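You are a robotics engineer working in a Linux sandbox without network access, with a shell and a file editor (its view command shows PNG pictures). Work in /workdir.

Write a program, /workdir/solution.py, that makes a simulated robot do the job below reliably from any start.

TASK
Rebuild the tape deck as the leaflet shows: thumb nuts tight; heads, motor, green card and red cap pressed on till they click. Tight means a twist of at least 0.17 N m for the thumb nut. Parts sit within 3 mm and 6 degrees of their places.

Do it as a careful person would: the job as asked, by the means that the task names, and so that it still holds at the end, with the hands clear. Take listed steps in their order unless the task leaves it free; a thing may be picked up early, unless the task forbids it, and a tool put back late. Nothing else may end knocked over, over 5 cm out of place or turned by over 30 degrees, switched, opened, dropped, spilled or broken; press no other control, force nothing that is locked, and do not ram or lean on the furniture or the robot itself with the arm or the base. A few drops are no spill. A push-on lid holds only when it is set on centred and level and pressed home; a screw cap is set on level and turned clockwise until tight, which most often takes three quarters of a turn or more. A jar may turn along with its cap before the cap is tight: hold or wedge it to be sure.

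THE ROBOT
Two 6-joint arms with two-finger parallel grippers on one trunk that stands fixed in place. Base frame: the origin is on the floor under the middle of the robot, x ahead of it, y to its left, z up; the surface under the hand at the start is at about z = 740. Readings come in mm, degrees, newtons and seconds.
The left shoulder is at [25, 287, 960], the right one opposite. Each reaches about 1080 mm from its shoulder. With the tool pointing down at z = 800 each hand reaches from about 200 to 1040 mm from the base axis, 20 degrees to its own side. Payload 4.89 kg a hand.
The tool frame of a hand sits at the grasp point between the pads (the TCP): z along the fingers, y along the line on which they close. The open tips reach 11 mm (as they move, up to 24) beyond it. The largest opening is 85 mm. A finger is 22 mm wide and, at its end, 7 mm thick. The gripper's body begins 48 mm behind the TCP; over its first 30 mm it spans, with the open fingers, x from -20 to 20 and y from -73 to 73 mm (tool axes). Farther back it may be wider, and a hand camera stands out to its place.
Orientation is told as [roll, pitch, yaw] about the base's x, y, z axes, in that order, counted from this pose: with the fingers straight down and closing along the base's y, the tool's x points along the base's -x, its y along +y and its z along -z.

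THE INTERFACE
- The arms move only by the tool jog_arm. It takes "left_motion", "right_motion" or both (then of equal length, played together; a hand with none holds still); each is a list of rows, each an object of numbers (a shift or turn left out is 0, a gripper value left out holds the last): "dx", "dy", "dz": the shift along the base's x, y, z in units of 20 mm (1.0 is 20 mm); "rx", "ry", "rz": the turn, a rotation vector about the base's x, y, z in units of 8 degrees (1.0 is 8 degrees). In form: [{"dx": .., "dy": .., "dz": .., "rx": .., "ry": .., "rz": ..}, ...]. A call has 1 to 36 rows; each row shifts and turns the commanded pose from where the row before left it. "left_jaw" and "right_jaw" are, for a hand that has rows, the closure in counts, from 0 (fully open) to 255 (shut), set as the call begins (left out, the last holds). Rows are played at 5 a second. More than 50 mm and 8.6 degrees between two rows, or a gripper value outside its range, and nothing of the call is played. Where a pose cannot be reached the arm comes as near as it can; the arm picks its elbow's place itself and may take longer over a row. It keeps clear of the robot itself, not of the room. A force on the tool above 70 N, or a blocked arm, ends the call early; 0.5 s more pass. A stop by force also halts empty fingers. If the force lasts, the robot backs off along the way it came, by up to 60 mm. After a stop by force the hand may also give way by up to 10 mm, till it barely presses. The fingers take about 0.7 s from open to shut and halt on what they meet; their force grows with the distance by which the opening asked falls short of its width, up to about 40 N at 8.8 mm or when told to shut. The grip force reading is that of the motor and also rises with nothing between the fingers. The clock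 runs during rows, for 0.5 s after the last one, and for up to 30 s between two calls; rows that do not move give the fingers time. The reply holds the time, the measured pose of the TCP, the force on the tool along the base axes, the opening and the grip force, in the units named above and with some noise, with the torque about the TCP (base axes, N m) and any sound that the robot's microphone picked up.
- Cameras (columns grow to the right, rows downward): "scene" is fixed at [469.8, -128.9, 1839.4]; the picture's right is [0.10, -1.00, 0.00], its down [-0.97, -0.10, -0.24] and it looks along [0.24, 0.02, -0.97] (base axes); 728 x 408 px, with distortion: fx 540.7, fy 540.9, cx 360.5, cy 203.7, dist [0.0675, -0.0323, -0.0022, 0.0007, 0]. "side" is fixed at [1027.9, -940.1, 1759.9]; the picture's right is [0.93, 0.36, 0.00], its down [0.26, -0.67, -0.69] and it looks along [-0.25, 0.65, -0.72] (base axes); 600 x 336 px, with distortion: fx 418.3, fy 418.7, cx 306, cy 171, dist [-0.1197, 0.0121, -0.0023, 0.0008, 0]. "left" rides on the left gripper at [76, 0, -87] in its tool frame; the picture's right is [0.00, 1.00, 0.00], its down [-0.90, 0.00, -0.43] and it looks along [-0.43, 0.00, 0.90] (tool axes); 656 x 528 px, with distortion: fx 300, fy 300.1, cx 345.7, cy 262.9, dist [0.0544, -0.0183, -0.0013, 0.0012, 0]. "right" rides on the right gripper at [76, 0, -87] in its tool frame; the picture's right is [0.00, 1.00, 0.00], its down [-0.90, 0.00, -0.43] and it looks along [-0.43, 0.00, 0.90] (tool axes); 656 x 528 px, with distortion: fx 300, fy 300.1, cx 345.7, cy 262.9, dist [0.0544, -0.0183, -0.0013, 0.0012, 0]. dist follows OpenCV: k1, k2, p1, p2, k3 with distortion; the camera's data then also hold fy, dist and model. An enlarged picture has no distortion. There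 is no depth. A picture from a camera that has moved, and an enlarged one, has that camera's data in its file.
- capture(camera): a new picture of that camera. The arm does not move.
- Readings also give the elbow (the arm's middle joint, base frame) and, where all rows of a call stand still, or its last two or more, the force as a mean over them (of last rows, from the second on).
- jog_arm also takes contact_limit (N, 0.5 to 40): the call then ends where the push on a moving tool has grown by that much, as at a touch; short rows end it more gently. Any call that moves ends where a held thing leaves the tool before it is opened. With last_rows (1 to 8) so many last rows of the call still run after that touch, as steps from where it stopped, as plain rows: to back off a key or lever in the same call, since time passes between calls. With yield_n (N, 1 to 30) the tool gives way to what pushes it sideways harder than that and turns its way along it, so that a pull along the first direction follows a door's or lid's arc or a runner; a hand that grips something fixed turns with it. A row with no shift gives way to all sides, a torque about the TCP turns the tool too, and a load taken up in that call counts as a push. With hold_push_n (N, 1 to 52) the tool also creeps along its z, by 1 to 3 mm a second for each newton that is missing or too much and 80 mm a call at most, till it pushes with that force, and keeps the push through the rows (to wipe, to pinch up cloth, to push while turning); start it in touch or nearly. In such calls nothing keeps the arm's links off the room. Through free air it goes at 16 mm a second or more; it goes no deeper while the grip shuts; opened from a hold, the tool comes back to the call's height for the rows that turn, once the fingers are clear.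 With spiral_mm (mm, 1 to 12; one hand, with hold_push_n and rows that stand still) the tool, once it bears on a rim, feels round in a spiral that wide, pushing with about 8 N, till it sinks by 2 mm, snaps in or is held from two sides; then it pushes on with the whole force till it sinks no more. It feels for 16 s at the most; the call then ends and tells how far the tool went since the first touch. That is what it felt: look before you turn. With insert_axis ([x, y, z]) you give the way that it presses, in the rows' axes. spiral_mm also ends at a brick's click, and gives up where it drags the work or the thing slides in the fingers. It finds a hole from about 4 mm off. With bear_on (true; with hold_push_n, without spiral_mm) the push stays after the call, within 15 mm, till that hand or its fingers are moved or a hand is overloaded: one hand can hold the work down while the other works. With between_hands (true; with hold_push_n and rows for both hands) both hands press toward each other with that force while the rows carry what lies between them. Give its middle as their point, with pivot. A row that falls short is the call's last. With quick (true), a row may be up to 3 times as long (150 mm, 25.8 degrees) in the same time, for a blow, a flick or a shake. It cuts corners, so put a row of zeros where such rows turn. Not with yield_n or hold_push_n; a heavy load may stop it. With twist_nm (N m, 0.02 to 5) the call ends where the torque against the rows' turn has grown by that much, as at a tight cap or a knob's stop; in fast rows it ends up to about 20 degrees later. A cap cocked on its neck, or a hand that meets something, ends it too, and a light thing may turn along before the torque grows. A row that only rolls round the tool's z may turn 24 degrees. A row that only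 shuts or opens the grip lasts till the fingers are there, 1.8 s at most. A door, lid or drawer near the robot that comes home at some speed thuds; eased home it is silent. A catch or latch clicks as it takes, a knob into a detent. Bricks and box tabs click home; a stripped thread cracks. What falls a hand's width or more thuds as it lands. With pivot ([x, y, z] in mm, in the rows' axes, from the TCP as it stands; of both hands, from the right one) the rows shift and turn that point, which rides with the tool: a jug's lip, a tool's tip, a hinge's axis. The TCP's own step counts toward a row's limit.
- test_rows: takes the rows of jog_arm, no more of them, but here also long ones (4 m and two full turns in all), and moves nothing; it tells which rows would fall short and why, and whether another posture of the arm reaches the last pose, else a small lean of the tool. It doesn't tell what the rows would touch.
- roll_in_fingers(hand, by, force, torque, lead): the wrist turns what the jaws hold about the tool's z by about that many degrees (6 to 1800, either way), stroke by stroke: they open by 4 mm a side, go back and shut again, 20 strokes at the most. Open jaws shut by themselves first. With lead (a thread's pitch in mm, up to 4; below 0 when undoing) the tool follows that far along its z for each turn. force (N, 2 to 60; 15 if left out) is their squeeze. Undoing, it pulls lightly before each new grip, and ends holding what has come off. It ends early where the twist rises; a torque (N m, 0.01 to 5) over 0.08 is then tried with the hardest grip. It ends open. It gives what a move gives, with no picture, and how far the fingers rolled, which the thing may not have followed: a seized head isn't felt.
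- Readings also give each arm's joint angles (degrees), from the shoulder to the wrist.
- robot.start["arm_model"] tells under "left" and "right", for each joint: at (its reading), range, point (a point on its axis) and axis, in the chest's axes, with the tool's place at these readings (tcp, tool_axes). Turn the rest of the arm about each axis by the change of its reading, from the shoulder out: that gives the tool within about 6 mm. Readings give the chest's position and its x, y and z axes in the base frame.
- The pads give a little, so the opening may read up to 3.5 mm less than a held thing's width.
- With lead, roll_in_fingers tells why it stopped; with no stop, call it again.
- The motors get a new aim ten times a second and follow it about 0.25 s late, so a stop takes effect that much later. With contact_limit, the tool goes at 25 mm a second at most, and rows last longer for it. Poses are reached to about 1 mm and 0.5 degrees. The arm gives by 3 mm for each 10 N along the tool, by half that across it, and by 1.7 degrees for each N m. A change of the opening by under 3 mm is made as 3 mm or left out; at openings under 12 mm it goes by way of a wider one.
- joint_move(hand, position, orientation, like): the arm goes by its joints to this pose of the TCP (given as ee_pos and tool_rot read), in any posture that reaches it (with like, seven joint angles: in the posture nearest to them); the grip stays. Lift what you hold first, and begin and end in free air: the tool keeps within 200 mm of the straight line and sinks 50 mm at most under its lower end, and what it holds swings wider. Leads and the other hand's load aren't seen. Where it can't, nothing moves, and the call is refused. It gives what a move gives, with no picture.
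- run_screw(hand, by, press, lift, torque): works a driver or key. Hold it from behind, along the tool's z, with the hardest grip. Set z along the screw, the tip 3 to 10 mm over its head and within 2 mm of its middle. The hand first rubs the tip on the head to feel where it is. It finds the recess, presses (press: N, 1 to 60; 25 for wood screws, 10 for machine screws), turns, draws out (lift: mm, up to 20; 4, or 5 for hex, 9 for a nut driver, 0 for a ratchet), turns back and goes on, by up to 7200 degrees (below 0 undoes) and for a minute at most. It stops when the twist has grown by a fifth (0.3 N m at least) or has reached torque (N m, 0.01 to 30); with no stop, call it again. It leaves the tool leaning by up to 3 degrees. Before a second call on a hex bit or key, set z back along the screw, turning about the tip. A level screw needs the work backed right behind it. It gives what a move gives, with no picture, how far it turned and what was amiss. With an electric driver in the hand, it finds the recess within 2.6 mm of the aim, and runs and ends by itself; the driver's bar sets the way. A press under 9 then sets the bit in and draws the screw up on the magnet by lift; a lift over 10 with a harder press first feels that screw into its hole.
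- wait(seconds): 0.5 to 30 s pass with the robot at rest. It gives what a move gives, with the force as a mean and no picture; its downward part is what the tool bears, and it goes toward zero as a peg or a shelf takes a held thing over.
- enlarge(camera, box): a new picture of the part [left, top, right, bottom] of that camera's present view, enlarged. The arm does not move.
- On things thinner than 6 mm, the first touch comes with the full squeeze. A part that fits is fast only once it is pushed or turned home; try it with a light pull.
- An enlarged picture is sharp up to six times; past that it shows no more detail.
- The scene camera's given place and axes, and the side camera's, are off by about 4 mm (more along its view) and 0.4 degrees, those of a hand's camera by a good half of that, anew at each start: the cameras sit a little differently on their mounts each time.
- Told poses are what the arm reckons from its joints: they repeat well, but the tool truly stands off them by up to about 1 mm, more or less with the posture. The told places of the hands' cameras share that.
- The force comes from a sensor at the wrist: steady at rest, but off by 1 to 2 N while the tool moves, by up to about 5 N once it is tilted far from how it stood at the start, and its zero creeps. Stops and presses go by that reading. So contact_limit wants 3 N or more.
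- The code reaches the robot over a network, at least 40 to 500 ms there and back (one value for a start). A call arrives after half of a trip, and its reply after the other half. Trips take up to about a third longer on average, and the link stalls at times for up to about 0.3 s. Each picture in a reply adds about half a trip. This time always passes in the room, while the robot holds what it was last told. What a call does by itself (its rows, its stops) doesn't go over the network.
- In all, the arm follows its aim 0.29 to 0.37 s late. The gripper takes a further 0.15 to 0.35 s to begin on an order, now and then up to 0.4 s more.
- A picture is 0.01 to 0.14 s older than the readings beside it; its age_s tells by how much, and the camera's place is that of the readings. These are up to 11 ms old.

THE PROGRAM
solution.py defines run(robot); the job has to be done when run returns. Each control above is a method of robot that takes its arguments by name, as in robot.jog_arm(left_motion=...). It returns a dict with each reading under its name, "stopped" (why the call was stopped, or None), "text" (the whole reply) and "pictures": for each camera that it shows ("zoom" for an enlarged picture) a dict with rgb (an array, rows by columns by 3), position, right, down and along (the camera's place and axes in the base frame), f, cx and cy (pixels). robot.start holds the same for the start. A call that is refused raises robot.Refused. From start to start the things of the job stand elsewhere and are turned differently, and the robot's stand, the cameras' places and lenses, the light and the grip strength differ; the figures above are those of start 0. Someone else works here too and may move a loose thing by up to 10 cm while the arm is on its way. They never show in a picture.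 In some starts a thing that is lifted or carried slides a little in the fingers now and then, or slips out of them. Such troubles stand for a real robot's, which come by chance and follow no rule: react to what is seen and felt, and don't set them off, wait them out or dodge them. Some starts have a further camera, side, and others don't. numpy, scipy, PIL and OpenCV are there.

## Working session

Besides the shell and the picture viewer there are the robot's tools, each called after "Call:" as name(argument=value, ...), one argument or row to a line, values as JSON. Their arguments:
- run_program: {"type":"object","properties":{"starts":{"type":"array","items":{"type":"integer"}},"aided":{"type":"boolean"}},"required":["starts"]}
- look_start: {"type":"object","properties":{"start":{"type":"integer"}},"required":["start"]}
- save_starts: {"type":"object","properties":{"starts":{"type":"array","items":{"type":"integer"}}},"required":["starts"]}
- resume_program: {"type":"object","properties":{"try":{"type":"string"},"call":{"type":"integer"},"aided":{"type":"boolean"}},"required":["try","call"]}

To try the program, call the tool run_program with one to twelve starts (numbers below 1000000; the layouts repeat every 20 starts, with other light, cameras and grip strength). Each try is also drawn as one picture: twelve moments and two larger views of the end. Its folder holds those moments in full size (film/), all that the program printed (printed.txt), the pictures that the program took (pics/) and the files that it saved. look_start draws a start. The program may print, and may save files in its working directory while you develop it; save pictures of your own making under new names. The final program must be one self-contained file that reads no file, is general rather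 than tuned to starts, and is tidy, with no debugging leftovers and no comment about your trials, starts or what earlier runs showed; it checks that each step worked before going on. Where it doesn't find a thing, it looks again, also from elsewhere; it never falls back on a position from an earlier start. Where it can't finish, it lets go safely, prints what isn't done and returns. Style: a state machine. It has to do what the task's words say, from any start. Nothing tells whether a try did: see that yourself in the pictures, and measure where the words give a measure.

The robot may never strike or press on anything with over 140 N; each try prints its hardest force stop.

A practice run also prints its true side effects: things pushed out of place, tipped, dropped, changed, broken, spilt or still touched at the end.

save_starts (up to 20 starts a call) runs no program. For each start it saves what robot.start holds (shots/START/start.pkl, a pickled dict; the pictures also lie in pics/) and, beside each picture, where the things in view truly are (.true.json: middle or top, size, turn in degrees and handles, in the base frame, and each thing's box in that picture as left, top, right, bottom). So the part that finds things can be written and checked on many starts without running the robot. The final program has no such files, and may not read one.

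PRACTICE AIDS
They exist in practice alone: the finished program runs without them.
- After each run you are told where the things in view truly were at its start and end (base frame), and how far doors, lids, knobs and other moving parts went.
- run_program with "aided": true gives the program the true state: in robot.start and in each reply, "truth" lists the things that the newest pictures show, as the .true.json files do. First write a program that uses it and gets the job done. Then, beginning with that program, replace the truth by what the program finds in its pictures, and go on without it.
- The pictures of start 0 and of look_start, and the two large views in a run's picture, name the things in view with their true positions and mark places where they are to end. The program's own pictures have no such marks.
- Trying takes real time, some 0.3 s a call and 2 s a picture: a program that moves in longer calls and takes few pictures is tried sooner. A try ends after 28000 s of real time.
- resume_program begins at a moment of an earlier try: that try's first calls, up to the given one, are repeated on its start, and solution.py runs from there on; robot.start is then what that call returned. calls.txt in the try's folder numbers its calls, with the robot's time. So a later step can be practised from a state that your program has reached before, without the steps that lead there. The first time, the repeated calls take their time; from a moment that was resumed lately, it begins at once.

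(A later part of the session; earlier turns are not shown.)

```bash
cd /workdir && grep -n "^def \|^class \|^    def " solution.py | head -200; sed -n 1,60p solution.py
```

```text
26:def turn(axis, degrees):
34:def spin(vector):
39:def shift(*offset):
45:def placed(pose, position):
52:def raised(pose, height):
56:def inverse(pose):
63:def apply(pose, points):
67:def rotation_between(start, end):
72:def distance(a, b):
77:def wrap(degrees):
81:def heading(vector):
85:def lean_of(axis):
95:def lean_in(tool):
100:def tool_pose(position, yaw, lean=0.0):
107:class Shape:
111:    def __init__(self, cylinders=(), boxes=(), rings=(), frames=(), step=1.0):
126:    def _circle(self, x, y, r, z):
131:    def _line(self, start, end):
138:    def _box_edges(self, box):
143:    def edges(self, eye):
157:    def hides(self, points, eye, grow=-0.12):
174:def block(half_x, half_y, z0, z1, x=0.0, y=0.0):
180:def drum(hub, height, socket):
185:def gear(radius, hub, height):
190:def roller(radius, height, *rings):
195:def head(half_width, window):
201:def pin(x, y, radius, top, collar):
230:class Kind:
242:    def waist(self):
246:    def round(self):
250:    def wheel(self):
254:    def resting(self, rest, spot, yaw, floor=TABLE):
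291:class Step:
299:    def length(self):
304:    def hover(self):
327:def disc(radius):
331:def tints_of(rgb):
337:def table_hue(rgb):
344:def fingertip(opening):
350:def gripper_boxes(opening):
362:class View:
365:    def __init__(self, picture, tool, mount, opening, hue):
376:    def mount_on(self, mount):
381:    def project(self, points):
387:    def ray(self, pixel):
390:    def inside(self, pixels, border=3):
393:    def unblocked(self, points, others=()):
401:    def per_mm(self, point):
406:    def image(self):
411:    def tints(self):
424:    def foreign(self):
430:    def tinted(self, tint):
442:    def coloured_like(self, kind):
446:    def silhouette(self, *placements, grow=0):
456:    def edges(self, shape, pose, others=()):
468:    def nearest_edges(self, pixels, normals, reach):
486:    def responses(self, scale):
498:    def resemblance(self, shape, pose, middles):
515:    def colouring(self, kind, middles):
524:def edge_equations(view, shape, pose, reach, others):
537:def twist_rows(points, directions, frame):
543:def twisted(frame, twist):
548:def solve_robustly(rows, errors, weights, reach, spread, gone):
559:def fit(views, shape, pose, spread, axes=np.eye(4), others=(), reaches=(2, 1.4, 1, 0.7, 0.7)):
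573:def support(views, shape, pose, others=(), tolerance=0.5):
580:def locate_deck(view, deck):
587:def calibrate(views, mount, deck):
614:class Trouble(Exception):
619:class Thing:
625:    def middle(self):
629:    def upright(self):
633:    def standing(self):
638:def placements(things):
642:def from_above(view, mask, height):
650:def chart(views, height, known=()):
660:def patches(mask, smallest):
667:def cells(points):
672:def on_grid(points):
677:def rectangle(outline):
683:def best_views(views, points, others=(), share=0.8):
691:def likeness(view, kind, pose, others, covered):
706:class Patch:
710:    def __init__(self, view, outline, covered):
722:    def crop(self, image):
725:    def pixels(self, points):
728:    def match(self, shape, pose):
745:    def guesses(self, kind):
762:def recognise(views, outline, kinds, others):
779:def unknown_thing(outline):
785:class Scene:
788:    def __init__(self, views):
801:    def _large_patches(self, views, height):
806:    def find_deck(self, views):
823:    def _find_leaflet(self, views):
830:    def on_deck(self, deck):
834:    def fixtures(self):
838:    def notice(self, views, spot=(0, 0), reach=np.inf):
862:    def refit_deck(self, view, others):
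872:    def rise(self, view, step):
890:class Link:
893:    def __init__(self, robot):
898:    def call(self, control, **arguments):
910:class Posture:
918:class Arm:
919:    def __init__(self, link, name):
932:    def reading(self, name):
936:    def pose(self):
942:    def opening(self):
945:    def posture(self, pose):
967:    def _attitude(self, pose):
973:    def line(self, start, goal, pace=40.0):
981:    def jog(self, rows, **options):
984:    def play(self, poses, **options):
997:    def follow(self, poses, **options):
1003:    def move(self, goal, pace=40.0, **options):
1006:    def settle(self, goal):
1013:    def press(self, force, wiggle=0.0):
1023:    def jaws(self, opening):
1027:    def set_fingers(self, opening):
1030:    def enlarge(self, box):
1034:    def look_at(self, points):
1060:def surface(box, step):
1068:def hand_points(opening):
1076:class Space:
1079:    def __init__(self, obstacles):
1086:    def clearances(self, points):
1091:    def room(self, arm, pose, opening, load=np.zeros((0, 3))):
1102:    def cost(self, arm, pose, opening, rise=HOVER):
1112:    def route(self, arm, goal, opening, load=np.zeros((0, 3))):
1128:def grasp(kind, tool, *poses):
1149:def sidewise(kind, swings):
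1158:class Plan:
1171:class Planner:
1174:    def __init__(self, scene, arms, thing, step):
1179:    def _seats(self, arm):
1188:    def picks(self, arm, pose, tools, grips, rest=STANDING):
1208:    def direct(self, pose):
1216:    def _spots(self):
1227:    def _ways(self, pose, tools, grips, rests):
1242:    def _by_table(self, ways, onward=None):
1260:    def _raisable(self, pose):
1264:    def stand_up(self, pose):
1281:    def lay_down(self, pose):
1292:    def fetch_out(self, pose):
1312:    def plan(self):
1324:def attitudes(kind):
1335:def lattice(centre, reach, step, floors, ceilings):
1342:def evidence(views, kind, pose, others):
1354:def hunt(views, kind, spot, reach, others):
1361:    def clear(pose, slack=3.0):
1365:    def fitted(poses, *first_reaches):
1409:def around(point, reach):
1413:class Job:
1417:    def __init__(self, robot):
1432:    def run(self):
1442:    def step(self):
1446:    def arm(self):
1451:    def space(self):
1454:    def travel(self, arm, goal, opening=None):
1464:    def look_down(self, spot, reach, arms, twist=0, slant=0):
1480:    def look_round(self, spot, reach, arms, slant=0):
1483:    def calibrate(self, arm):
1503:    def candidates(self):
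1506:    def hunt(self, views, spot, reach):
1517:    def plan_for(self, thing):
1531:    def gripping(self):
1536:    def measure_held(self, view, lifted=True):
1558:    def look_at_held(self, lifted=True):
1564:    def sight(self):
1576:    def seated(self):
1585:    def gap(self):
1589:    def above(self, height):
1593:    def held_straight(self):
1596:    def let_go(self, height):
1604:    def take_back(self):
1609:    def rise_in(self, view):
1617:    def survey(self):
1641:    def choose(self):
1653:    def search(self):
1666:    def inspect(self):
1678:    def approach(self):
1693:    def find_deck(self):
1700:    def pick(self):
1717:    def set_aside(self):
1736:    def aim(self):
1748:    def lower(self):
1774:    def press(self):
1788:    def screw(self):
1810:    def release(self):
1814:    def check(self):
1828:    def push(self):
1846:    def retake(self):
1872:    def next_step(self):
1879:    def recover(self):
1897:    def finish(self):
1902:    def give_up(self):
1915:def run(robot):
"""Rebuilds the tape deck that the leaflet shows.

The hand cameras survey the table. Every thing is located by fitting the edges of a small 3-D
model to enlarged pictures. A state machine then takes the leaflet's steps in order: it finds the
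part, stands it up or hands it over by way of the table if need be, measures how it sits in the
fingers, sets it on its pin, presses or screws it home and looks whether it is in place.
Lengths are in mm, angles in degrees, poses are 4 x 4 matrices in the base frame.
"""
from contextlib import suppress
from dataclasses import dataclass, replace
from functools import cache, cached_property
from itertools import product

import cv2
import numpy as np
from scipy.spatial.transform import Rotation

HANDS = ("left", "right")
TABLE = 740.0
PLATE = 24.0
UP = np.array([0.0, 0.0, 1.0])


# ---------------------------------------------------------------- poses

def turn(axis, degrees):
    """A pose that turns about the named axis or about a unit vector."""
    axis = np.eye(3)["xyz".index(axis)] if isinstance(axis, str) else axis
    pose = np.eye(4)
    pose[:3, :3] = cv2.Rodrigues(np.radians(degrees) * np.asarray(axis, float))[0]
    return pose


def spin(vector):
    """A pose that turns by a rotation vector."""
    return turn(vector, 1.0)


def shift(*offset):
    pose = np.eye(4)
    pose[:3, 3] = offset
    return pose


def placed(pose, position):
    """The same orientation at another position."""
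    pose = pose.copy()
    pose[:3, 3] = position
    return pose


def raised(pose, height):
    return shift(0, 0, height) @ pose


def inverse(pose):
    back = np.eye(4)
    back[:3, :3] = pose[:3, :3].T
    back[:3, 3] = -pose[:3, 3] @ pose[:3, :3]
    return back
```

```bash
cd /workdir && sed -n 1413,1916p solution.py; for d in runs/040_*; do echo "$d $(awk '{print $4}' $d/calls.txt | sort | uniq -c | tr '\n' ' ') $(tail -1 $d/calls.txt)"; done; ls runs/040_start124/pics | head; ls runs/040_start124/pics | wc -l
```

```text
class Job:
    """The state machine. Each state is a method that returns the next one; trouble in any state
    leads to recover."""

    def __init__(self, robot):
        self.link = Link(robot)
        self.arms = [Arm(self.link, name) for name in HANDS]
        self.scene = None
        self.todo = list(STEPS)
        self.plan = None
        self.held = None        # the held part's pose in the tool's frame
        self.seat = None        # the tool's pose when it set the part on its pin
        self.tight = False      # whether the nut on that pin has stood the twist
        self.leads = []         # (spot, reach) pairs where a missing part may be
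        self.fallen = set()     # the kinds of which a part has fallen, and so may lie any way
        self.moves = 0          # of this step's part from one spot of the table to another
        self.misses = 0         # of the fingers, since they last took hold
        self.setbacks = []

    def run(self):
        state = self.survey
        while state:
            try:
                state = state()
            except Trouble as trouble:
                self.setbacks.append(str(trouble))
                state = self.recover if len(self.setbacks) < SETBACKS else self.give_up

    @property
    def step(self):
        return self.todo[0]

    @property
    def arm(self):
        return self.plan.arm

    # ------------------------------------------------------------ getting about and looking

    def space(self):
        return Space(self.scene.fixtures() + placements(self.scene.loose) if self.scene else [])

    def travel(self, arm, goal, opening=None):
        """Takes the tool to the goal by a free way, with the other arm out of the way."""
        space = self.space()
        for other in self.arms:
            if other is not arm and distance(other.pose[:3, 3], other.parking[:3, 3]) > 20:
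                other.follow(space.route(other, other.parking, other.opening))
        load = np.zeros((0, 3)) if self.held is None else apply(self.held, self.step.kind.shape.outline)
        way = space.route(arm, goal, max(arm.opening, opening or 0), load)
        arm.follow(way, **(arm.jaws(opening) if opening else {}))

    def look_down(self, spot, reach, arms, twist=0, slant=0):
        """A view of all within reach of the spot, as nearly from that side and at that slant as a
        hand gets."""
        spot, space, options = np.array([*spot[:2], min(spot[2], TABLE + 40)]), self.space(), []
        for arm, lean, aside in product(arms, (0, -15, 15, -30, 30, 45), (0, 40, -40, 140, -140)):
            pose = tool_pose(spot, heading(spot - arm.base) + twist + aside, lean) @ shift(0, 0, -100 - reach)
            room = space.room(arm, pose, OPEN)
            if room and room[2] > 20:
                options.append((abs(lean - slant) + max(lean - slant, 0) + abs(aside) / 10
                                + distance(arm.pose[:3, 3], spot) / 50, arm, pose))
        if not options:
            raise Trouble("no camera gets over the spot")
        _, arm, pose = min(options, key=lambda option: option[0])
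        self.travel(arm, pose, OPEN if self.held is None else None)
        return arm.look_at(around(spot, reach))

    def look_round(self, spot, reach, arms, slant=0):
        return [self.look_down(spot, reach, arms, twist, slant) for twist in (0, 110, -110)]

    def calibrate(self, arm):
        """Corrects the place of a hand's camera, and with it that of the deck."""
        middle, space, views = self.scene.deck[:3, 3], self.space(), []
        for twist, height in ((0, 150), (90, 260), (150, 150), (-90, 260), (-150, 150)):
            pose = tool_pose(middle + height * UP, heading(middle - arm.base) + 10 * arm.side + twist)
            nearer = (arm.base - middle) * (1, 1, 0) / distance(arm.base, middle)
            for back in range(0, 160, 20):
                room = space.room(arm, shift(*back * nearer) @ pose, OPEN)
                if room and room[2] > 20 and room[0].stretch < 800:
                    self.travel(arm, shift(*back * nearer) @ pose)
                    views.append(arm.look_at(apply(self.scene.deck, DECK.outline)))
                    break
        if len(views) < 3:
            raise Trouble(f"the {arm.name} camera does not get round the chassis")
        mount, deck = calibrate(views, arm.mount, self.scene.deck)
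        supports = [support([view], DECK, deck) for view in views]
        if min(supports) < max(0.25, max(supports) / 2):
            raise Trouble(f"the {arm.name} camera's pictures of the chassis do not agree")
        arm.mount, arm.calibrated, self.scene.deck = mount, True, deck

    def candidates(self):
        return [thing for thing in self.scene.loose if thing.kind is self.step.kind]

    def hunt(self, views, spot, reach):
        """Adds the step's part to the loose things, if the views show one more near the spot."""
        scene, kind = self.scene, self.step.kind
        sure = [thing for thing in scene.loose if thing.likeness > 0.6 or thing.kind is kind]
        found = hunt(views, kind, spot, reach, scene.fixtures() + placements(sure))
        if found:
            scene.loose = [thing for thing in scene.loose if thing in sure
                           or distance(thing.middle, found.middle) > kind.shape.radius + 10] + [found]
            self.fallen.add(kind)
        return found

    def plan_for(self, thing):
        """Plans the thing's next move; tells whether there is one. After two misses the thing is
        taken in whatever way the pads meet it."""
        planner = Planner(self.scene, self.arms, thing, self.step)
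        plan = (self.misses % 3 == 2 and planner.fetch_out(thing.pose)) or planner.plan()
        if not plan and len(self.setbacks) > 1:
            self.scene.loose = [other for other in self.scene.loose if other.kind in KINDS]
            planner = Planner(self.scene, self.arms, thing, self.step)
            plan = planner.plan() or planner.fetch_out(thing.pose)
        self.plan = plan or self.plan
        return plan is not None

    # ------------------------------------------------------------ the part in the hand

    def gripping(self):
        if self.plan.askew:
            return self.arm.opening > 4
        return -3.5 < self.arm.opening - self.plan.width < (2 if self.plan.mounts else 3.5)

    def measure_held(self, view, lifted=True):
        """Finds how the part sits between the pads. While it rests on the table its height is
        known; once it is lifted, it either stays as it was or has slid down or tipped."""
        shape, pose = self.step.kind.shape, view.tool @ self.held
        axes = placed(turn("z", heading(view.tool[:3, 1]) - 90), apply(pose, shape.middle))

        def tried(level, down, tip, spread):
            found = fit([view], shape, twisted(axes, (level, 0, -down, 0, tip, 0)) @ pose, spread, axes)
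            moved, turned = apply(found, shape.middle) - axes[:3, 3], rotation_between(pose, found)
            doubt = np.linalg.norm(moved) / 100 + np.linalg.norm(turned) / 200 + (moved[2] > 0.5)
            return support([view], shape, found) - doubt, found

        if lifted:
            score, same = tried(0, 0, 0, (0.1, 0.3, 0.03, 0.03, 0.03, 0.1))
            guesses = [(score + 0.06, same)] + [tried(0, down, tip, (0.1, 0.3, 3, 0.03, 2, 0.1))
                                                for down in (0, 3, 6, 9) for tip in range(-24, 25, 8)]
        else:
            levels = [] if self.step.kind is BAR else (-12, -9, -6, -3, 3, 6, 9, 12)
            (score, same), *guesses = (tried(level, 0, 0, (3, 1, 0.05, 0.1, 0.1, 0.5)) for level in (0, *levels))
            guesses.append((score + 0.15 * self.plan.mounts, same))
        self.held = inverse(view.tool) @ max(guesses, key=lambda guess: guess[0])[1]

    def look_at_held(self, lifted=True):
        shape = self.step.kind.shape
        middle = apply(self.arm.pose @ self.held, shape.middle)
        if not self.plan.askew:
            self.measure_held(self.arm.look_at(around(middle, shape.radius + 5)), lifted)

    def sight(self):
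        """Measures the held part and the deck under it in one picture; tells whether the deck
        is about where it was."""
        arm, step = self.arm, self.step
        part = step.kind.shape, arm.pose @ self.held
        view = arm.look_at(np.vstack([around(apply(self.scene.deck, step.place), 45), apply(part[1], part[0].outline)]))
        if not self.gripping():
            raise Trouble(f"the {step.kind.name} slipped")
        self.measure_held(view)
        found = self.scene.refit_deck(view, [part])
        return found

    def seated(self):
        """The tool's pose that puts the held part at its place."""
        step, tool = self.step, self.plan.put
        tool = spin(-lean_of((tool @ self.held)[:3, 2])) @ tool
        if not step.kind.round:
            skew = heading(self.scene.deck[:3, 0]) - heading((tool @ self.held)[:3, 0])
            tool = turn("z", wrap(2 * skew) / 2) @ tool
        return shift(*(apply(self.scene.deck, step.place) - (tool @ self.held)[:3, 3])) @ tool

    def gap(self):
        """How far the held part is above its place."""
        return (self.arm.pose @ self.held)[2, 3] - apply(self.scene.deck, self.step.place)[2]

    def above(self, height):
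        """Whether the part is still held, has not clicked, and is so far above its place."""
        return self.gripping() and not self.link.clicked and self.gap() > height

    def held_straight(self):
        return self.held[2, 2] < -np.cos(np.radians(4))

    def let_go(self, height):
        """Opens the fingers a little and takes the tool straight up to this height."""
        arm = self.arm
        if arm.reading("grip_force") > 5:
            arm.set_fingers(arm.opening + 8)
        self.held = None
        arm.move(raised(arm.pose, max(0, height - arm.pose[2, 3])), 20)

    def take_back(self):
        """Makes the plan end where it began, on the table."""
        self.plan = replace(self.plan, put=self.plan.pick, mounts=False)
        return self.set_aside

    def rise_in(self, view):
        """How far above its place the view shows the step's part; None if it is not on its pin."""
        step, scene = self.step, self.scene
        scene.refit_deck(view, [(step.kind.shape, scene.deck @ shift(*step.place))])
        return scene.rise(view, step)

    # ------------------------------------------------------------ states: finding

    def survey(self):
        """Looks over the whole table with both hands."""
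        views = {arm: [] for arm in self.arms}
        for arm, (x, y, lean) in product(self.arms, SURVEY):
            self.travel(arm, tool_pose((x, y * arm.side, SURVEY_HEIGHT), 0, lean), OPEN)
            views[arm] += [arm.enlarge(box) for box in SURVEY_BOXES]
        every = [view for arm in self.arms for view in views[arm]]
        if self.scene:
            self.scene.deck = self.scene.find_deck(every)
        else:
            self.scene = Scene(every)
        for arm in reversed(self.arms):
            if not arm.calibrated:
                self.calibrate(arm)
                for view in views[arm]:
                    view.mount_on(arm.mount)
        self.scene.loose = []
        self.scene.notice(every)
        self.leads = [(apply(self.scene.leaflet, (-20, aside, 0)), 130) for aside in (-130, 130)]
        self.leads.append((self.scene.deck[:3, 3], 170))
        self.leads += [(thing.middle, 50) for thing in sorted(self.scene.loose, key=lambda thing: -thing.likeness)
                       if thing.likeness < 0.75]
        return self.choose

    def choose(self):
        """Picks the part for the next step and plans its move."""
        if not self.todo:
            return self.finish
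        place, things = apply(self.scene.deck, self.step.place), self.candidates()
        if things and self.step.kind in self.fallen:
            return self.inspect
        for thing in sorted(things, key=lambda thing: distance(thing.middle, place) - 1000 * thing.likeness):
            if self.plan_for(thing):
                return self.approach
        return self.search

    def search(self):
        """Follows the next lead to a missing part: on the bare table first, and then on the deck
        and against other things. When there is no lead, it surveys anew."""
        kind = self.step.kind
        if not self.leads:
            raise Trouble(f"there is no {kind.name} that a hand can take")
        spot, reach = self.leads.pop()
        view = self.look_down(spot, reach + 30, self.arms)
        self.scene.notice([view], spot, reach)
        if len(self.candidates()) < sum(step.kind is kind for step in self.todo):
            self.hunt(self.look_round(spot, reach + 10, self.arms, 15), spot, reach)
        return self.choose

    def inspect(self):
        """Finds from three sides how the last found part of a kind that has fallen lies."""
        thing = self.candidates()[-1]
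        views = self.look_round(thing.middle, thing.kind.shape.radius + 25, self.arms, 15)
        self.scene.loose.remove(thing)
        found = self.hunt(views, thing.middle, 21)
        if not found:
            raise Trouble(f"the {thing.kind.name} is not where it seemed to be")
        if not self.plan_for(found):
            raise Trouble(f"no hand can take the {thing.kind.name} where it lies")
        return self.pick

    def approach(self):
        """Goes over the part and makes sure of it from close by."""
        thing, arm = self.plan.thing, self.arm
        self.travel(arm, raised(self.plan.pick, HOVER), OPEN)
        view = arm.look_at(around(thing.middle, thing.kind.shape.radius + 35))
        self.scene.loose.remove(thing)
        self.scene.notice([view], thing.middle, 30)
        for found in self.scene.loose:
            if found.kind is thing.kind and distance(found.middle, thing.middle) < 30:
                return self.pick if self.plan_for(found) else self.choose
        self.leads.append((thing.middle, 130))
        if self.setbacks:
            self.fallen.add(thing.kind)
        raise Trouble(f"the {thing.kind.name} is not where it was seen")

    def find_deck(self):
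        """Looks for the deck all round where it stood."""
        self.scene.deck = self.scene.find_deck(self.look_round(self.scene.deck[:3, 3], 200, [self.arm]))
        return self.aim

    # ------------------------------------------------------------ states: handling

    def pick(self):
        plan, arm = self.plan, self.arm
        self.travel(arm, raised(plan.pick, HOVER), plan.opening)
        self.scene.loose.remove(plan.thing)
        self.leads.append((plan.thing.middle, 130))
        arm.move(raised(plan.pick, 36))
        arm.move(plan.pick, 5, contact_limit=6)
        arm.jog([{}], **arm.jaws(0))
        self.misses = 0 if self.gripping() else self.misses + 1
        if self.misses:
            raise Trouble(f"the fingers missed the {plan.thing.kind.name}")
        self.leads.pop()
        self.held = inverse(arm.pose) @ plan.thing.pose
        self.look_at_held(lifted=False)
        arm.move(raised(plan.pick, HOVER), 20)
        return self.aim if plan.mounts else self.set_aside

    def set_aside(self):
        """Sets the part down on the table, to take it again in a better way."""
        plan, arm = self.plan, self.arm
        goal = plan.put @ inverse(plan.pick) @ plan.thing.pose
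        self.travel(arm, raised(plan.put, HOVER))
        self.look_at_held()
        put = goal @ inverse(self.held)
        room = self.space().room(arm, put, arm.opening)
        if not room or room[1] < -2:        # it has tipped too far to be set straight
            put = plan.put
        arm.move(raised(put, 15), 20)
        arm.play(arm.line(arm.pose, raised(put, -7), 4), contact_limit=4)
        self.scene.loose.append(Thing(self.step.kind, goal, 1.0))
        self.let_go(put[2, 3] + HOVER)
        self.moves += 1
        if self.moves > 3:
            raise Trouble(f"the {self.step.kind.name} does not come to lie well")
        return self.choose

    def aim(self):
        """Brings the part over its place, and then just over its pin, measuring each time."""
        arm, step = self.arm, self.step
        self.travel(arm, raised(self.seated(), step.hover))
        if not self.sight():
            self.setbacks.append("the chassis has moved")
            return self.find_deck if len(self.setbacks) < SETBACKS else self.give_up
        if self.held_straight():
            arm.move(raised(self.seated(), step.length + 9), 20)
            self.sight()
        return self.lower if self.held_straight() else self.take_back()

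    def lower(self):
        """Sets the part on its pin. Where it sticks it is wiggled, and where it bears on the pin's
        end the hand feels round for the hole."""
        arm, step, seat = self.arm, self.step, self.seated()
        entry = raised(seat, step.length + 5)
        arm.move(entry, 20)
        arm.settle(entry)
        self.link.clicked = self.tight = False
        arm.play(arm.line(arm.pose, raised(seat, -3.5), 4), contact_limit=8)
        entered = step.length - 1.5 if step.fastening else 2.5
        for last in (False, True):
            for force in (12, 22) if step.fastening == "press" else (8,):
                if self.above(entered):
                    arm.press(force, 1.5)
            if self.above(step.length - 1.5) and not last:
                arm.jog([{}, {}], hold_push_n=12, spiral_mm=3)
                arm.move(placed(seat @ self.held, (arm.pose @ self.held)[:3, 3]) @ inverse(self.held))
        if not self.link.clicked and not self.above(-2.7):
            raise Trouble(f"the {step.kind.name} has missed its pin")
        if self.above(entered + 0.5):
            raise Trouble(f"the {step.kind.name} does not go on")
        if step.fastening == "press":
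            return self.press
        self.seat = arm.pose
        return self.screw if step.fastening else self.release

    def press(self):
        """Presses the held part ever harder till it clicks. One that does not is let go only if
        it is seen to be on its pin."""
        arm, step = self.arm, self.step
        for force in (22, 32, 40):
            if self.above(-np.inf):
                arm.press(force)
        if not self.link.clicked:
            rise = self.rise_in(arm.look_at(around(apply(self.scene.deck, step.place), 45)))
            if rise is None or rise > step.length - 1:
                raise Trouble(f"the {step.kind.name} does not go on")
        self.seat = arm.pose
        return self.release

    def screw(self):
        """Starts the nut on its thread, runs it down till the twist rises, and nips it up."""
        arm = self.arm
        arm.jog([{}] * 3 + [{"rz": -2.0}] * 5 + [{}], hold_push_n=6)
        self.seat = arm.pose
        twists = [1.45 * TIGHT, 1.45 * TIGHT, 1.2 * TIGHT, 1.2 * TIGHT]
        while twists and self.gap() > -4:
            reply = self.link.call("roll_in_fingers", hand=arm.name, by=1800, torque=1.15 * TIGHT, lead=PITCH)
            if arm.opening < self.plan.width / 2:
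                break
            if reply["stopped"]:
                self.tight |= "torque asked" in reply["stopped"]
                arm.jog([{"rz": 1.0}] * 3 + [{}])
                arm.jog([{}], **arm.jaws(0))
                stopped = arm.jog([{"rz": -0.25}] * 12, twist_nm=twists.pop(0))["stopped"]
                if stopped:
                    arm.jog([{"rz": -0.25}] * 4 + [{}])     # the wrist springs back after a stop
                    self.tight = True
                    break
        self.seat = arm.pose
        return self.release

    def release(self):
        self.let_go(self.seat[2, 3] + self.step.hover)
        return self.check

    def check(self):
        """Looks whether the part sits at its place, in doubt also from another side."""
        step, arm = self.step, self.arm
        middle = apply(self.scene.deck @ shift(*step.place), step.kind.shape.middle)
        reach = max(45, step.kind.shape.radius + 5)
        rise = self.rise_in(arm.look_at(around(middle, reach)))
        if not self.link.clicked and (rise is None or rise > 2.5):
            rise = self.rise_in(self.look_down(middle, reach + 15, [arm], 90))
        if step.fastening == "press" and not self.link.clicked:
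            return self.retake if rise is None else self.push
        if step.fastening == "press" or (rise is not None and rise <= 2.5 and (self.tight or not step.fastening)):
            return self.next_step
        return self.retake

    def push(self):
        """Presses a part home with the shut fingertips on its top."""
        arm, step = self.arm, self.step
        top = apply(self.scene.deck, step.place) + UP * (step.kind.shape.outline[:, 2].max() + fingertip(0))
        top = placed(self.seat, top)
        self.travel(arm, raised(top, step.hover))
        arm.move(raised(top, 14), 20, **arm.jaws(0))
        arm.play(arm.line(arm.pose, raised(top, -2), 4), contact_limit=6)
        for force in (30, 52):
            if not self.link.clicked:
                arm.jog([{}] * 10, hold_push_n=force)
        arm.move(raised(top, step.hover), 20)
        arm.set_fingers(OPEN)
        rise = self.rise_in(arm.look_at(around(top[:3, 3] - UP * 35, 45)))
        if not self.link.clicked and (rise is None or rise > 1.5):
            raise Trouble(f"the {step.kind.name} does not click")
        return self.next_step

    def retake(self):
        """Takes a part that does not sit right up again from where it was let go."""
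        arm, step, seat = self.arm, self.step, self.seat
        self.setbacks.append(f"the {step.kind.name} does not sit right")
        if len(self.setbacks) >= SETBACKS:
            return self.give_up
        self.travel(arm, raised(seat, step.hover), self.plan.width + 8)
        self.seat = None
        self.leads.append((seat[:3, 3], 130))
        self.fallen.add(step.kind)
        arm.move(raised(seat, 20))
        arm.play(arm.line(arm.pose, seat, 5), contact_limit=6)
        arm.jog([{}], **arm.jaws(0))
        if step.fastening == "screw" and self.gripping():
            for _ in range(3):
                reply = self.link.call("roll_in_fingers", hand=arm.name, by=-1800, torque=0.5, lead=-PITCH)
                if self.gripping():
                    break
        if not self.gripping():
            raise Trouble(f"the fingers missed the {step.kind.name}")
        self.leads.pop()
        self.held = inverse(self.plan.pick) @ self.plan.thing.pose
        self.look_at_held(lifted=False)
        arm.move(raised(arm.pose, step.hover), 20)
        return self.aim

    def next_step(self):
        self.scene.mounted.append(self.todo.pop(0))
        self.seat, self.moves, self.leads, self.setbacks = None, 0, [], []
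        return self.choose

    # ------------------------------------------------------------ states: ending and mending

    def recover(self):
        """Gets the hands clear, and takes the job up again from what is known."""
        if self.seat is not None:
            return self.release
        if self.held is not None and not self.gripping():
            self.held, self.moves = None, 0
            self.fallen.add(self.step.kind)
            self.leads.append((self.arm.pose[:3, 3], 130))
        for arm in self.arms:
            rise = TABLE + 150 - arm.pose[2, 3]
            if self.held is None and arm.reading("grip_force") > 5:
                arm.set_fingers(arm.opening + 8)
            if rise > 0:
                arm.move(raised(arm.pose, rise), 20)
        if self.held is None:
            return self.search if self.leads else self.survey
        return self.take_back() if self.plan.mounts else self.set_aside

    def finish(self):
        for arm in self.arms:
            self.travel(arm, arm.parking, OPEN)
        print("The tape deck is rebuilt.")

    def give_up(self):
        """Sets down what is held, and tells what is not done."""
        with suppress(Trouble):
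            if self.held is not None and self.seat is None and self.gripping():
                self.arm.move(raised(self.arm.pose, max(5, TABLE + 150 - self.arm.pose[2, 3])), 20)
                self.take_back()()
        with suppress(Trouble):
            if self.plan:
                self.let_go(TABLE + 150)
        print(f"Stopped, because {self.setbacks[-1]}.")
        print("Not mounted:", ", ".join(step.kind.name for step in self.todo))


def run(robot):
    Job(robot).run()
runs/040_start124     169 enlarge     445 jog_arm      12 roll_in_fingers  626 1854.3 s jog_arm
runs/040_start126     147 enlarge     406 jog_arm      11 roll_in_fingers  564 1515.4 s jog_arm
runs/040_start127     147 enlarge     394 jog_arm       9 roll_in_fingers  550 1401.8 s jog_arm
runs/040_start128     137 enlarge     357 jog_arm       9 roll_in_fingers  503 1383.0 s jog_arm
runs/040_start129     189 enlarge     418 jog_arm      10 roll_in_fingers  617 1749.0 s jog_arm
runs/040_start130     151 enlarge     388 jog_arm       9 roll_in_fingers  548 1517.8 s jog_arm
runs/040_start131     146 enlarge     399 jog_arm       9 roll_in_fingers  554 1512.2 s jog_arm
runs/040_start132     144 enlarge     392 jog_arm      11 roll_in_fingers  547 1505.9 s jog_arm
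runs/040_start133     143 enlarge     379 jog_arm       9 roll_in_fingers  531 1409.6 s jog_arm
runs/040_start134     152 enlarge     400 jog_arm       9 roll_in_fingers  561 1644.8 s jog_arm
000_left.json
000_left.png
000_right.json
000_right.png
000_scene.json
000_scene.png
000_side.json
000_side.png
004_zoom.json
004_zoom.png
346
```

View /workdir/runs/040_start124/film.png

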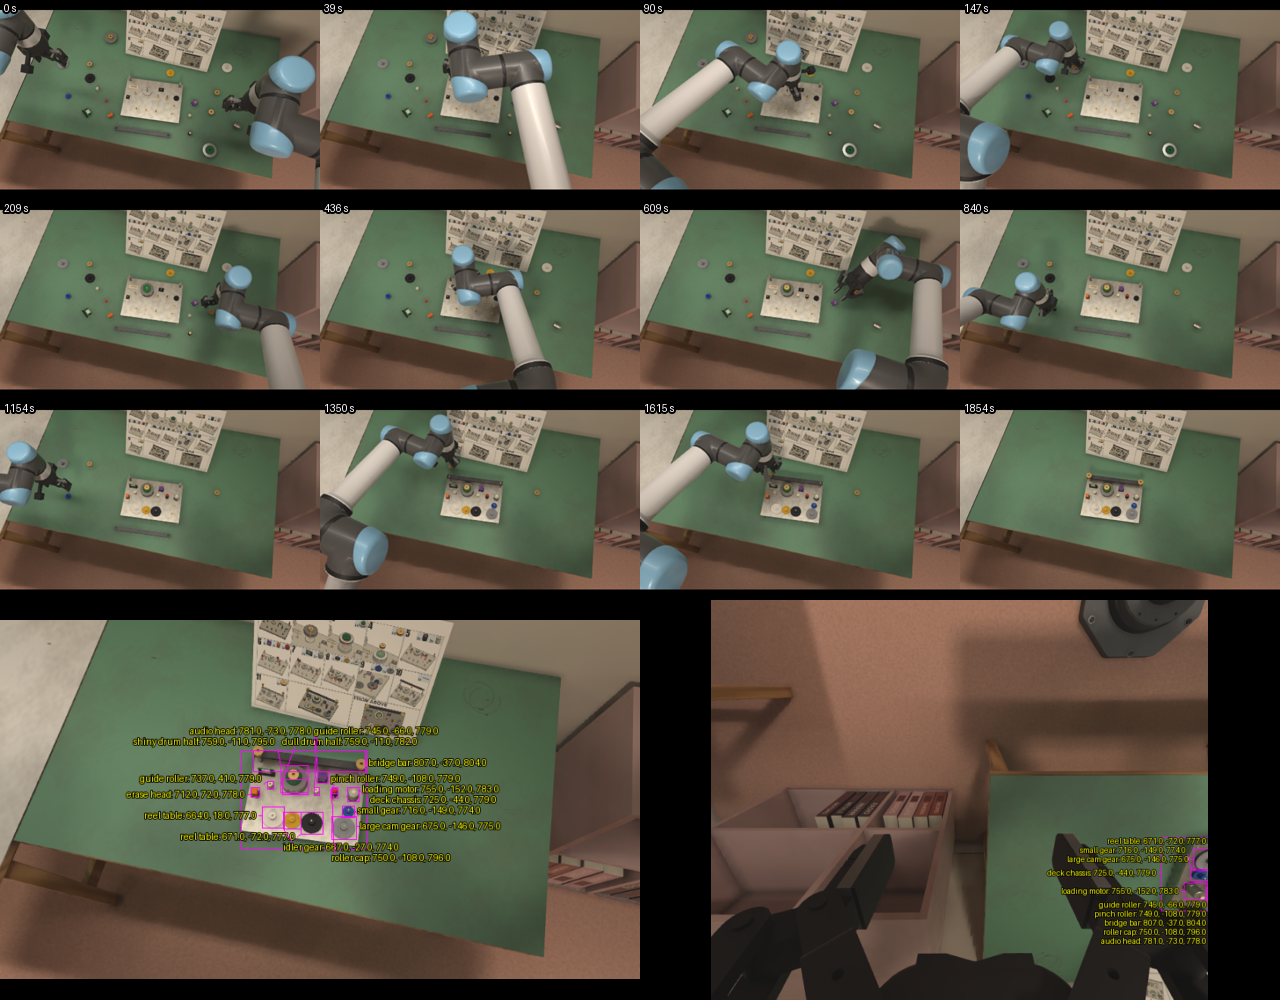

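```bash
cd /workdir && cat runs/040_start124/pics/004_zoom.json | head -40; sed -n 885,1058p solution.py; grep -n "^HOVER\|^OPEN\|^SURVEY\|^TIGHT\|^SETBACKS" solution.py; sed -n 288,325p solution.py
```

```text
{"position": [423.5, 331.2, 1167.0], "right": [0.001, 1.0, 0.0013], "down": [0.9028, -0.0014, 0.4301], "along": [0.4301, 0.0008, -0.9028], "f": 546.5, "cx": 610.3, "cy": 463.4, "age_s": 0.034}JAW_COUNTS = (255, 230, 200, 160, 120, 80, 40, 0)
OPEN = 85.0
LONGEST_STRETCH = 815.0


class Link:
    """The robot, and what it has read last."""

    def __init__(self, robot):
        self.robot = robot
        self.readings = dict(robot.start)
        self.clicked = False

    def call(self, control, **arguments):
        try:
            reply = getattr(self.robot, control)(**arguments)
        except self.robot.Refused as refusal:
            raise Trouble(f"{control} was refused: {refusal}") from None
        self.readings.update(reply)
        self.clicked |= any(line.startswith("heard") and ("snap" in line or "click" in line)
                            for line in reply["text"].splitlines())
        return reply


@dataclass
class Posture:
    """The arm's elbow and wrist joints, how far it is stretched and how far its hand is twisted."""
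    joints: np.ndarray
    stretch: float
    azimuth: float
    twist: float


class Arm:
    def __init__(self, link, name):
        self.link, self.name = link, name
        self.side = 1 if name == "left" else -1
        self.base = np.array([60.0, 420.0 * self.side, 960.0])
        self.lens = link.readings["pictures"][name]
        self.hue = table_hue(self.lens["rgb"])
        camera = shift(*self.lens["position"])
        camera[:3, :3] = np.array([self.lens[axis] for axis in ("right", "down", "along")]).T
        camera[:3, :3] = Rotation.from_matrix(camera[:3, :3]).as_matrix()
        self.mount = inverse(self.pose) @ camera
        self.calibrated = False
        self.parking = tool_pose((420, 650 * self.side, 1080), 0)

    def reading(self, name):
        return self.link.readings[f"{self.name}_{name}"]

    @property
    def pose(self):
        pose = shift(*self.reading("ee_pos"))
        pose[:3, :3] = Rotation.from_euler("xyz", self.reading("tool_rot"), degrees=True).as_matrix()
        return pose @ FINGERS_DOWN

    @property
    def opening(self):
        return self.reading("opening")

    def posture(self, pose):
        """How the arm stands when the tool has this pose, if it can."""
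        along = pose[:3, 2]
        wrist = pose[:3, 3] - 242 * along
        away = distance(wrist, self.base)
        if away < 250:
            return None
        azimuth = np.radians(heading(wrist - self.base)) + self.side * np.arcsin(134 / away)
        ahead, aside = turn("z", np.degrees(azimuth))[:3, :2].T
        outward = np.cross(along, aside)
        outward /= np.linalg.norm(outward)
        inner = wrist - 100 * outward + 127 * self.side * aside
        out, up = (inner - self.base) @ ahead, inner[2] - self.base[2]
        stretch = float(np.hypot(out, up))
        twist = np.degrees(np.arctan2(np.cross(outward, pose[:3, 0]) @ along, -outward @ pose[:3, 0]))
        if not 200 < stretch < LONGEST_STRETCH or abs(twist) > 170 or abs(along @ aside) > 0.9:
            return None
        rise = np.arctan2(up, out) + np.arccos((stretch ** 2 + 425 ** 2 - 392 ** 2) / (850 * stretch))
        elbow = self.base + 425 * (np.cos(rise) * ahead + np.sin(rise) * UP)
        joints = np.array([elbow, inner, wrist - 100 * outward, wrist + 15 * outward])
        return Posture(joints, stretch, float(np.degrees(azimuth)), float(twist))

    def _attitude(self, pose):
        """The tool's lean, and its yaw as counted without passing the wrist's stop."""
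        lean = lean_of(-pose[:3, 2])
        facing = heading(pose[:3, 3] - 242 * pose[:3, 2] - self.base) + 12 * self.side
        return lean, facing + wrap(heading(-(spin(-lean) @ pose)[:3, 0]) - facing)

    def line(self, start, goal, pace=40.0):
        """The poses of the rows that lead straight from one pose to another."""
        (lean, yaw), (last_lean, last_yaw) = self._attitude(start), self._attitude(goal)
        run, tip = goal[:3, 3] - start[:3, 3], last_lean - lean
        count = int(max(np.linalg.norm(run) / pace, (np.linalg.norm(tip) + abs(last_yaw - yaw)) / 8)) + 1
        return [placed(spin(lean + share * tip) @ turn("z", yaw + share * (last_yaw - yaw)) @ FINGERS_DOWN,
                       start[:3, 3] + share * run) for share in np.arange(1, count + 1) / count]

    def jog(self, rows, **options):
        return self.link.call("jog_arm", **{f"{self.name}_motion": rows}, **options)

    def play(self, poses, **options):
        """Goes through the poses and comes to rest; returns why it was stopped, if it was."""
        rows = []
        for start, end in zip([self.pose, *poses], poses):
            step = *(end[:3, 3] - start[:3, 3]) / 20, *rotation_between(start, end) / 8
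            rows.append(dict(zip(("dx", "dy", "dz", "rx", "ry", "rz"), map(float, step))))
        rows.append({})
        for first in range(0, len(rows), 36):
            stopped = self.jog(rows[first:first + 36], **options)["stopped"]
            if stopped:
                return stopped
        return None

    def follow(self, poses, **options):
        """Goes a way on which nothing is expected to be met."""
        stopped = self.play(poses, **options)
        if stopped:
            raise Trouble(f"the {self.name} arm was {stopped}")

    def move(self, goal, pace=40.0, **options):
        self.follow(self.line(self.pose, goal, pace), **options)

    def settle(self, goal):
        """Corrects what is left of the way to the goal; the arm ignores steps of under a millimetre."""
        for _ in range(2):
            if (distance(self.pose[:3, 3], goal[:3, 3]) > 0.35
                    or np.linalg.norm(rotation_between(self.pose, goal)) > 0.4):
                self.play([raised(goal, 4), goal])

    def press(self, force, wiggle=0.0):
        """Pushes along the tool, going twice round a circle of this radius. Under a push the arm
        gives outwards; that, and any force from the side, is made up for."""
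        felt, inward = np.array(self.reading("wrist_force")), heading(self.base - self.pose[:3, 3])
        centre = 0.15 * felt[:2] + 0.045 * (force - felt[2]) * turn("z", inward)[:2, 0]
        circle = [centre + wiggle * turn("z", inward + angle)[:2, 0] for angle in range(0, 720, 60) if wiggle]
        steps = np.diff([0 * centre, *circle, centre], axis=0) / 20
        rows = [{"dx": float(dx), "dy": float(dy)} for dx, dy in steps]
        self.jog([{}] * 3 + rows + [{}] * max(2, 6 - len(rows)), hold_push_n=force)

    def jaws(self, opening):
        """The option of a move that sets the fingers to this opening."""
        return {f"{self.name}_jaw": int(round(np.interp(opening, JAW_OPENINGS, JAW_COUNTS)))}

    def set_fingers(self, opening):
        self.jog([{}, {}], **self.jaws(opening))

    def enlarge(self, box):
        picture = self.link.call("enlarge", camera=self.name, box=[int(side) for side in box])
        return View(picture["pictures"]["zoom"], self.pose, self.mount, self.opening, self.hue)

    def look_at(self, points):
        """An enlarged view that holds the points, as far as the camera sees them."""
        local = apply(inverse(self.pose @ self.mount), points)
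        flat = local[:, :2] / np.maximum(local[:, 2:], 20)
        size = np.array(self.lens["rgb"].shape[1::-1])
        bulge = 1 + self.lens["dist"][0] * np.minimum((flat ** 2).sum(1, keepdims=True), 1)
        pixels = np.clip(flat * bulge * self.lens["f"] + (self.lens["cx"], self.lens["cy"]), 0, size)
        half = size / 2 * np.clip((np.ptp(pixels, axis=0) / size).max(), 1 / 6, 0.95)
        middle = np.clip((pixels.min(0) + pixels.max(0)) / 2, half, size - half)
        return self.enlarge([*(middle - half), *(middle + half)])

# ---------------------------------------------------------------- planning

HOVER = 95.0
STEEPEST = 66.0         # of the tool's lean
SHORT = 20.0            # the cap is too small to be turned right onto a rest; so far short it is let go
SWINGS = (0, *(sign * swing for swing in range(15, 70, 10) for sign in (1, -1)))
# Where the fingers have no room: how far to each side of the part they open, and how far the
# hand keeps aside and back.
GRIPS = [(gap, aside, back) for back in (0, 4) for aside in (0, 7, -7) for gap in (6.0, 3.5)]
BAR_GRIPS = [(gap, aside, back) for aside in (0, -12, -24, *range(12, 97, 12)) for back in (0, 3)
             for gap in (6.0, 3.5, 10.0, 15.0)]
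BALL = np.array([direction / np.linalg.norm(direction) for direction in np.array(
    list(product(range(-3, 4), range(-3, 4), range(-3, 1)))) if np.abs(direction).max() == 3])

886:OPEN = 85.0
1047:HOVER = 95.0
1401:SURVEY = ((500, 330, 0), (780, 330, 0), (790, 420, 20), (690, 40, 0), (500, 40, 0))
1402:SURVEY_HEIGHT = 1080
1403:SURVEY_BOXES = ((0, 0, 370, 298), (286, 0, 656, 298))
1404:SETBACKS = 15           # allowed for one step
1405:TIGHT = 0.17            # N m


@dataclass(eq=False)
class Step:
    """One part of the leaflet, and where on the deck it belongs."""
    kind: Kind
    place: tuple            # of its foot
    pin_top: float
    fastening: str = ""

    @property
    def length(self):
        """How far the part goes onto its pin."""
        return self.pin_top - self.place[2]

    @property
    def hover(self):
        """How far above its place the part is held for a look at both."""
        return 72 - self.place[2]


STEPS = (
    Step(DULL_DRUM, (-30, 36, 6.1), 52), Step(SHINY_DRUM, (-30, 36, 20), 52),
    Step(NUT, (-30, 36, 42.8), 52, "screw"),
    Step(PINCH_ROLLER, (66, 20, 3.6), 32.4),
    Step(GUIDE_ROLLER, (-84, 18, 4.8), 27.3), Step(GUIDE_ROLLER, (24, 18, 4.8), 27.3),
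    Step(AUDIO_HEAD, (34, 54, 1.3), 8.2, "press"), Step(ERASE_HEAD, (-116, -4, 1.3), 8.2, "press"),
    Step(CAP, (66, 20, 26), 32.4, "press"),
    Step(CARD, (-98, 50, 1.3), 6.8, "press"), Step(MOTOR, (110, 22, 1.5), 7.5, "press"),
    Step(BLACK_REEL, (24, -56, 1.9), 24.5), Step(IDLER, (-21, -56, 1.9), 19.5),
    Step(WHITE_REEL, (-66, -56, 1.9), 24.5),
    Step(SMALL_GEAR, (104, -17.3, 1.9), 19.5), Step(CAM_GEAR, (98, -58, 1.9), 20.5),
    Step(BAR, (0, 82, 35.4), 54),
    Step(NUT, (-119, 82, 44.4), 54, "screw"), Step(NUT, (119, 82, 44.4), 54, "screw"),
)
KINDS = tuple(dict.fromkeys(step.kind for step in STEPS))

# ---------------------------------------------------------------- seeing
```

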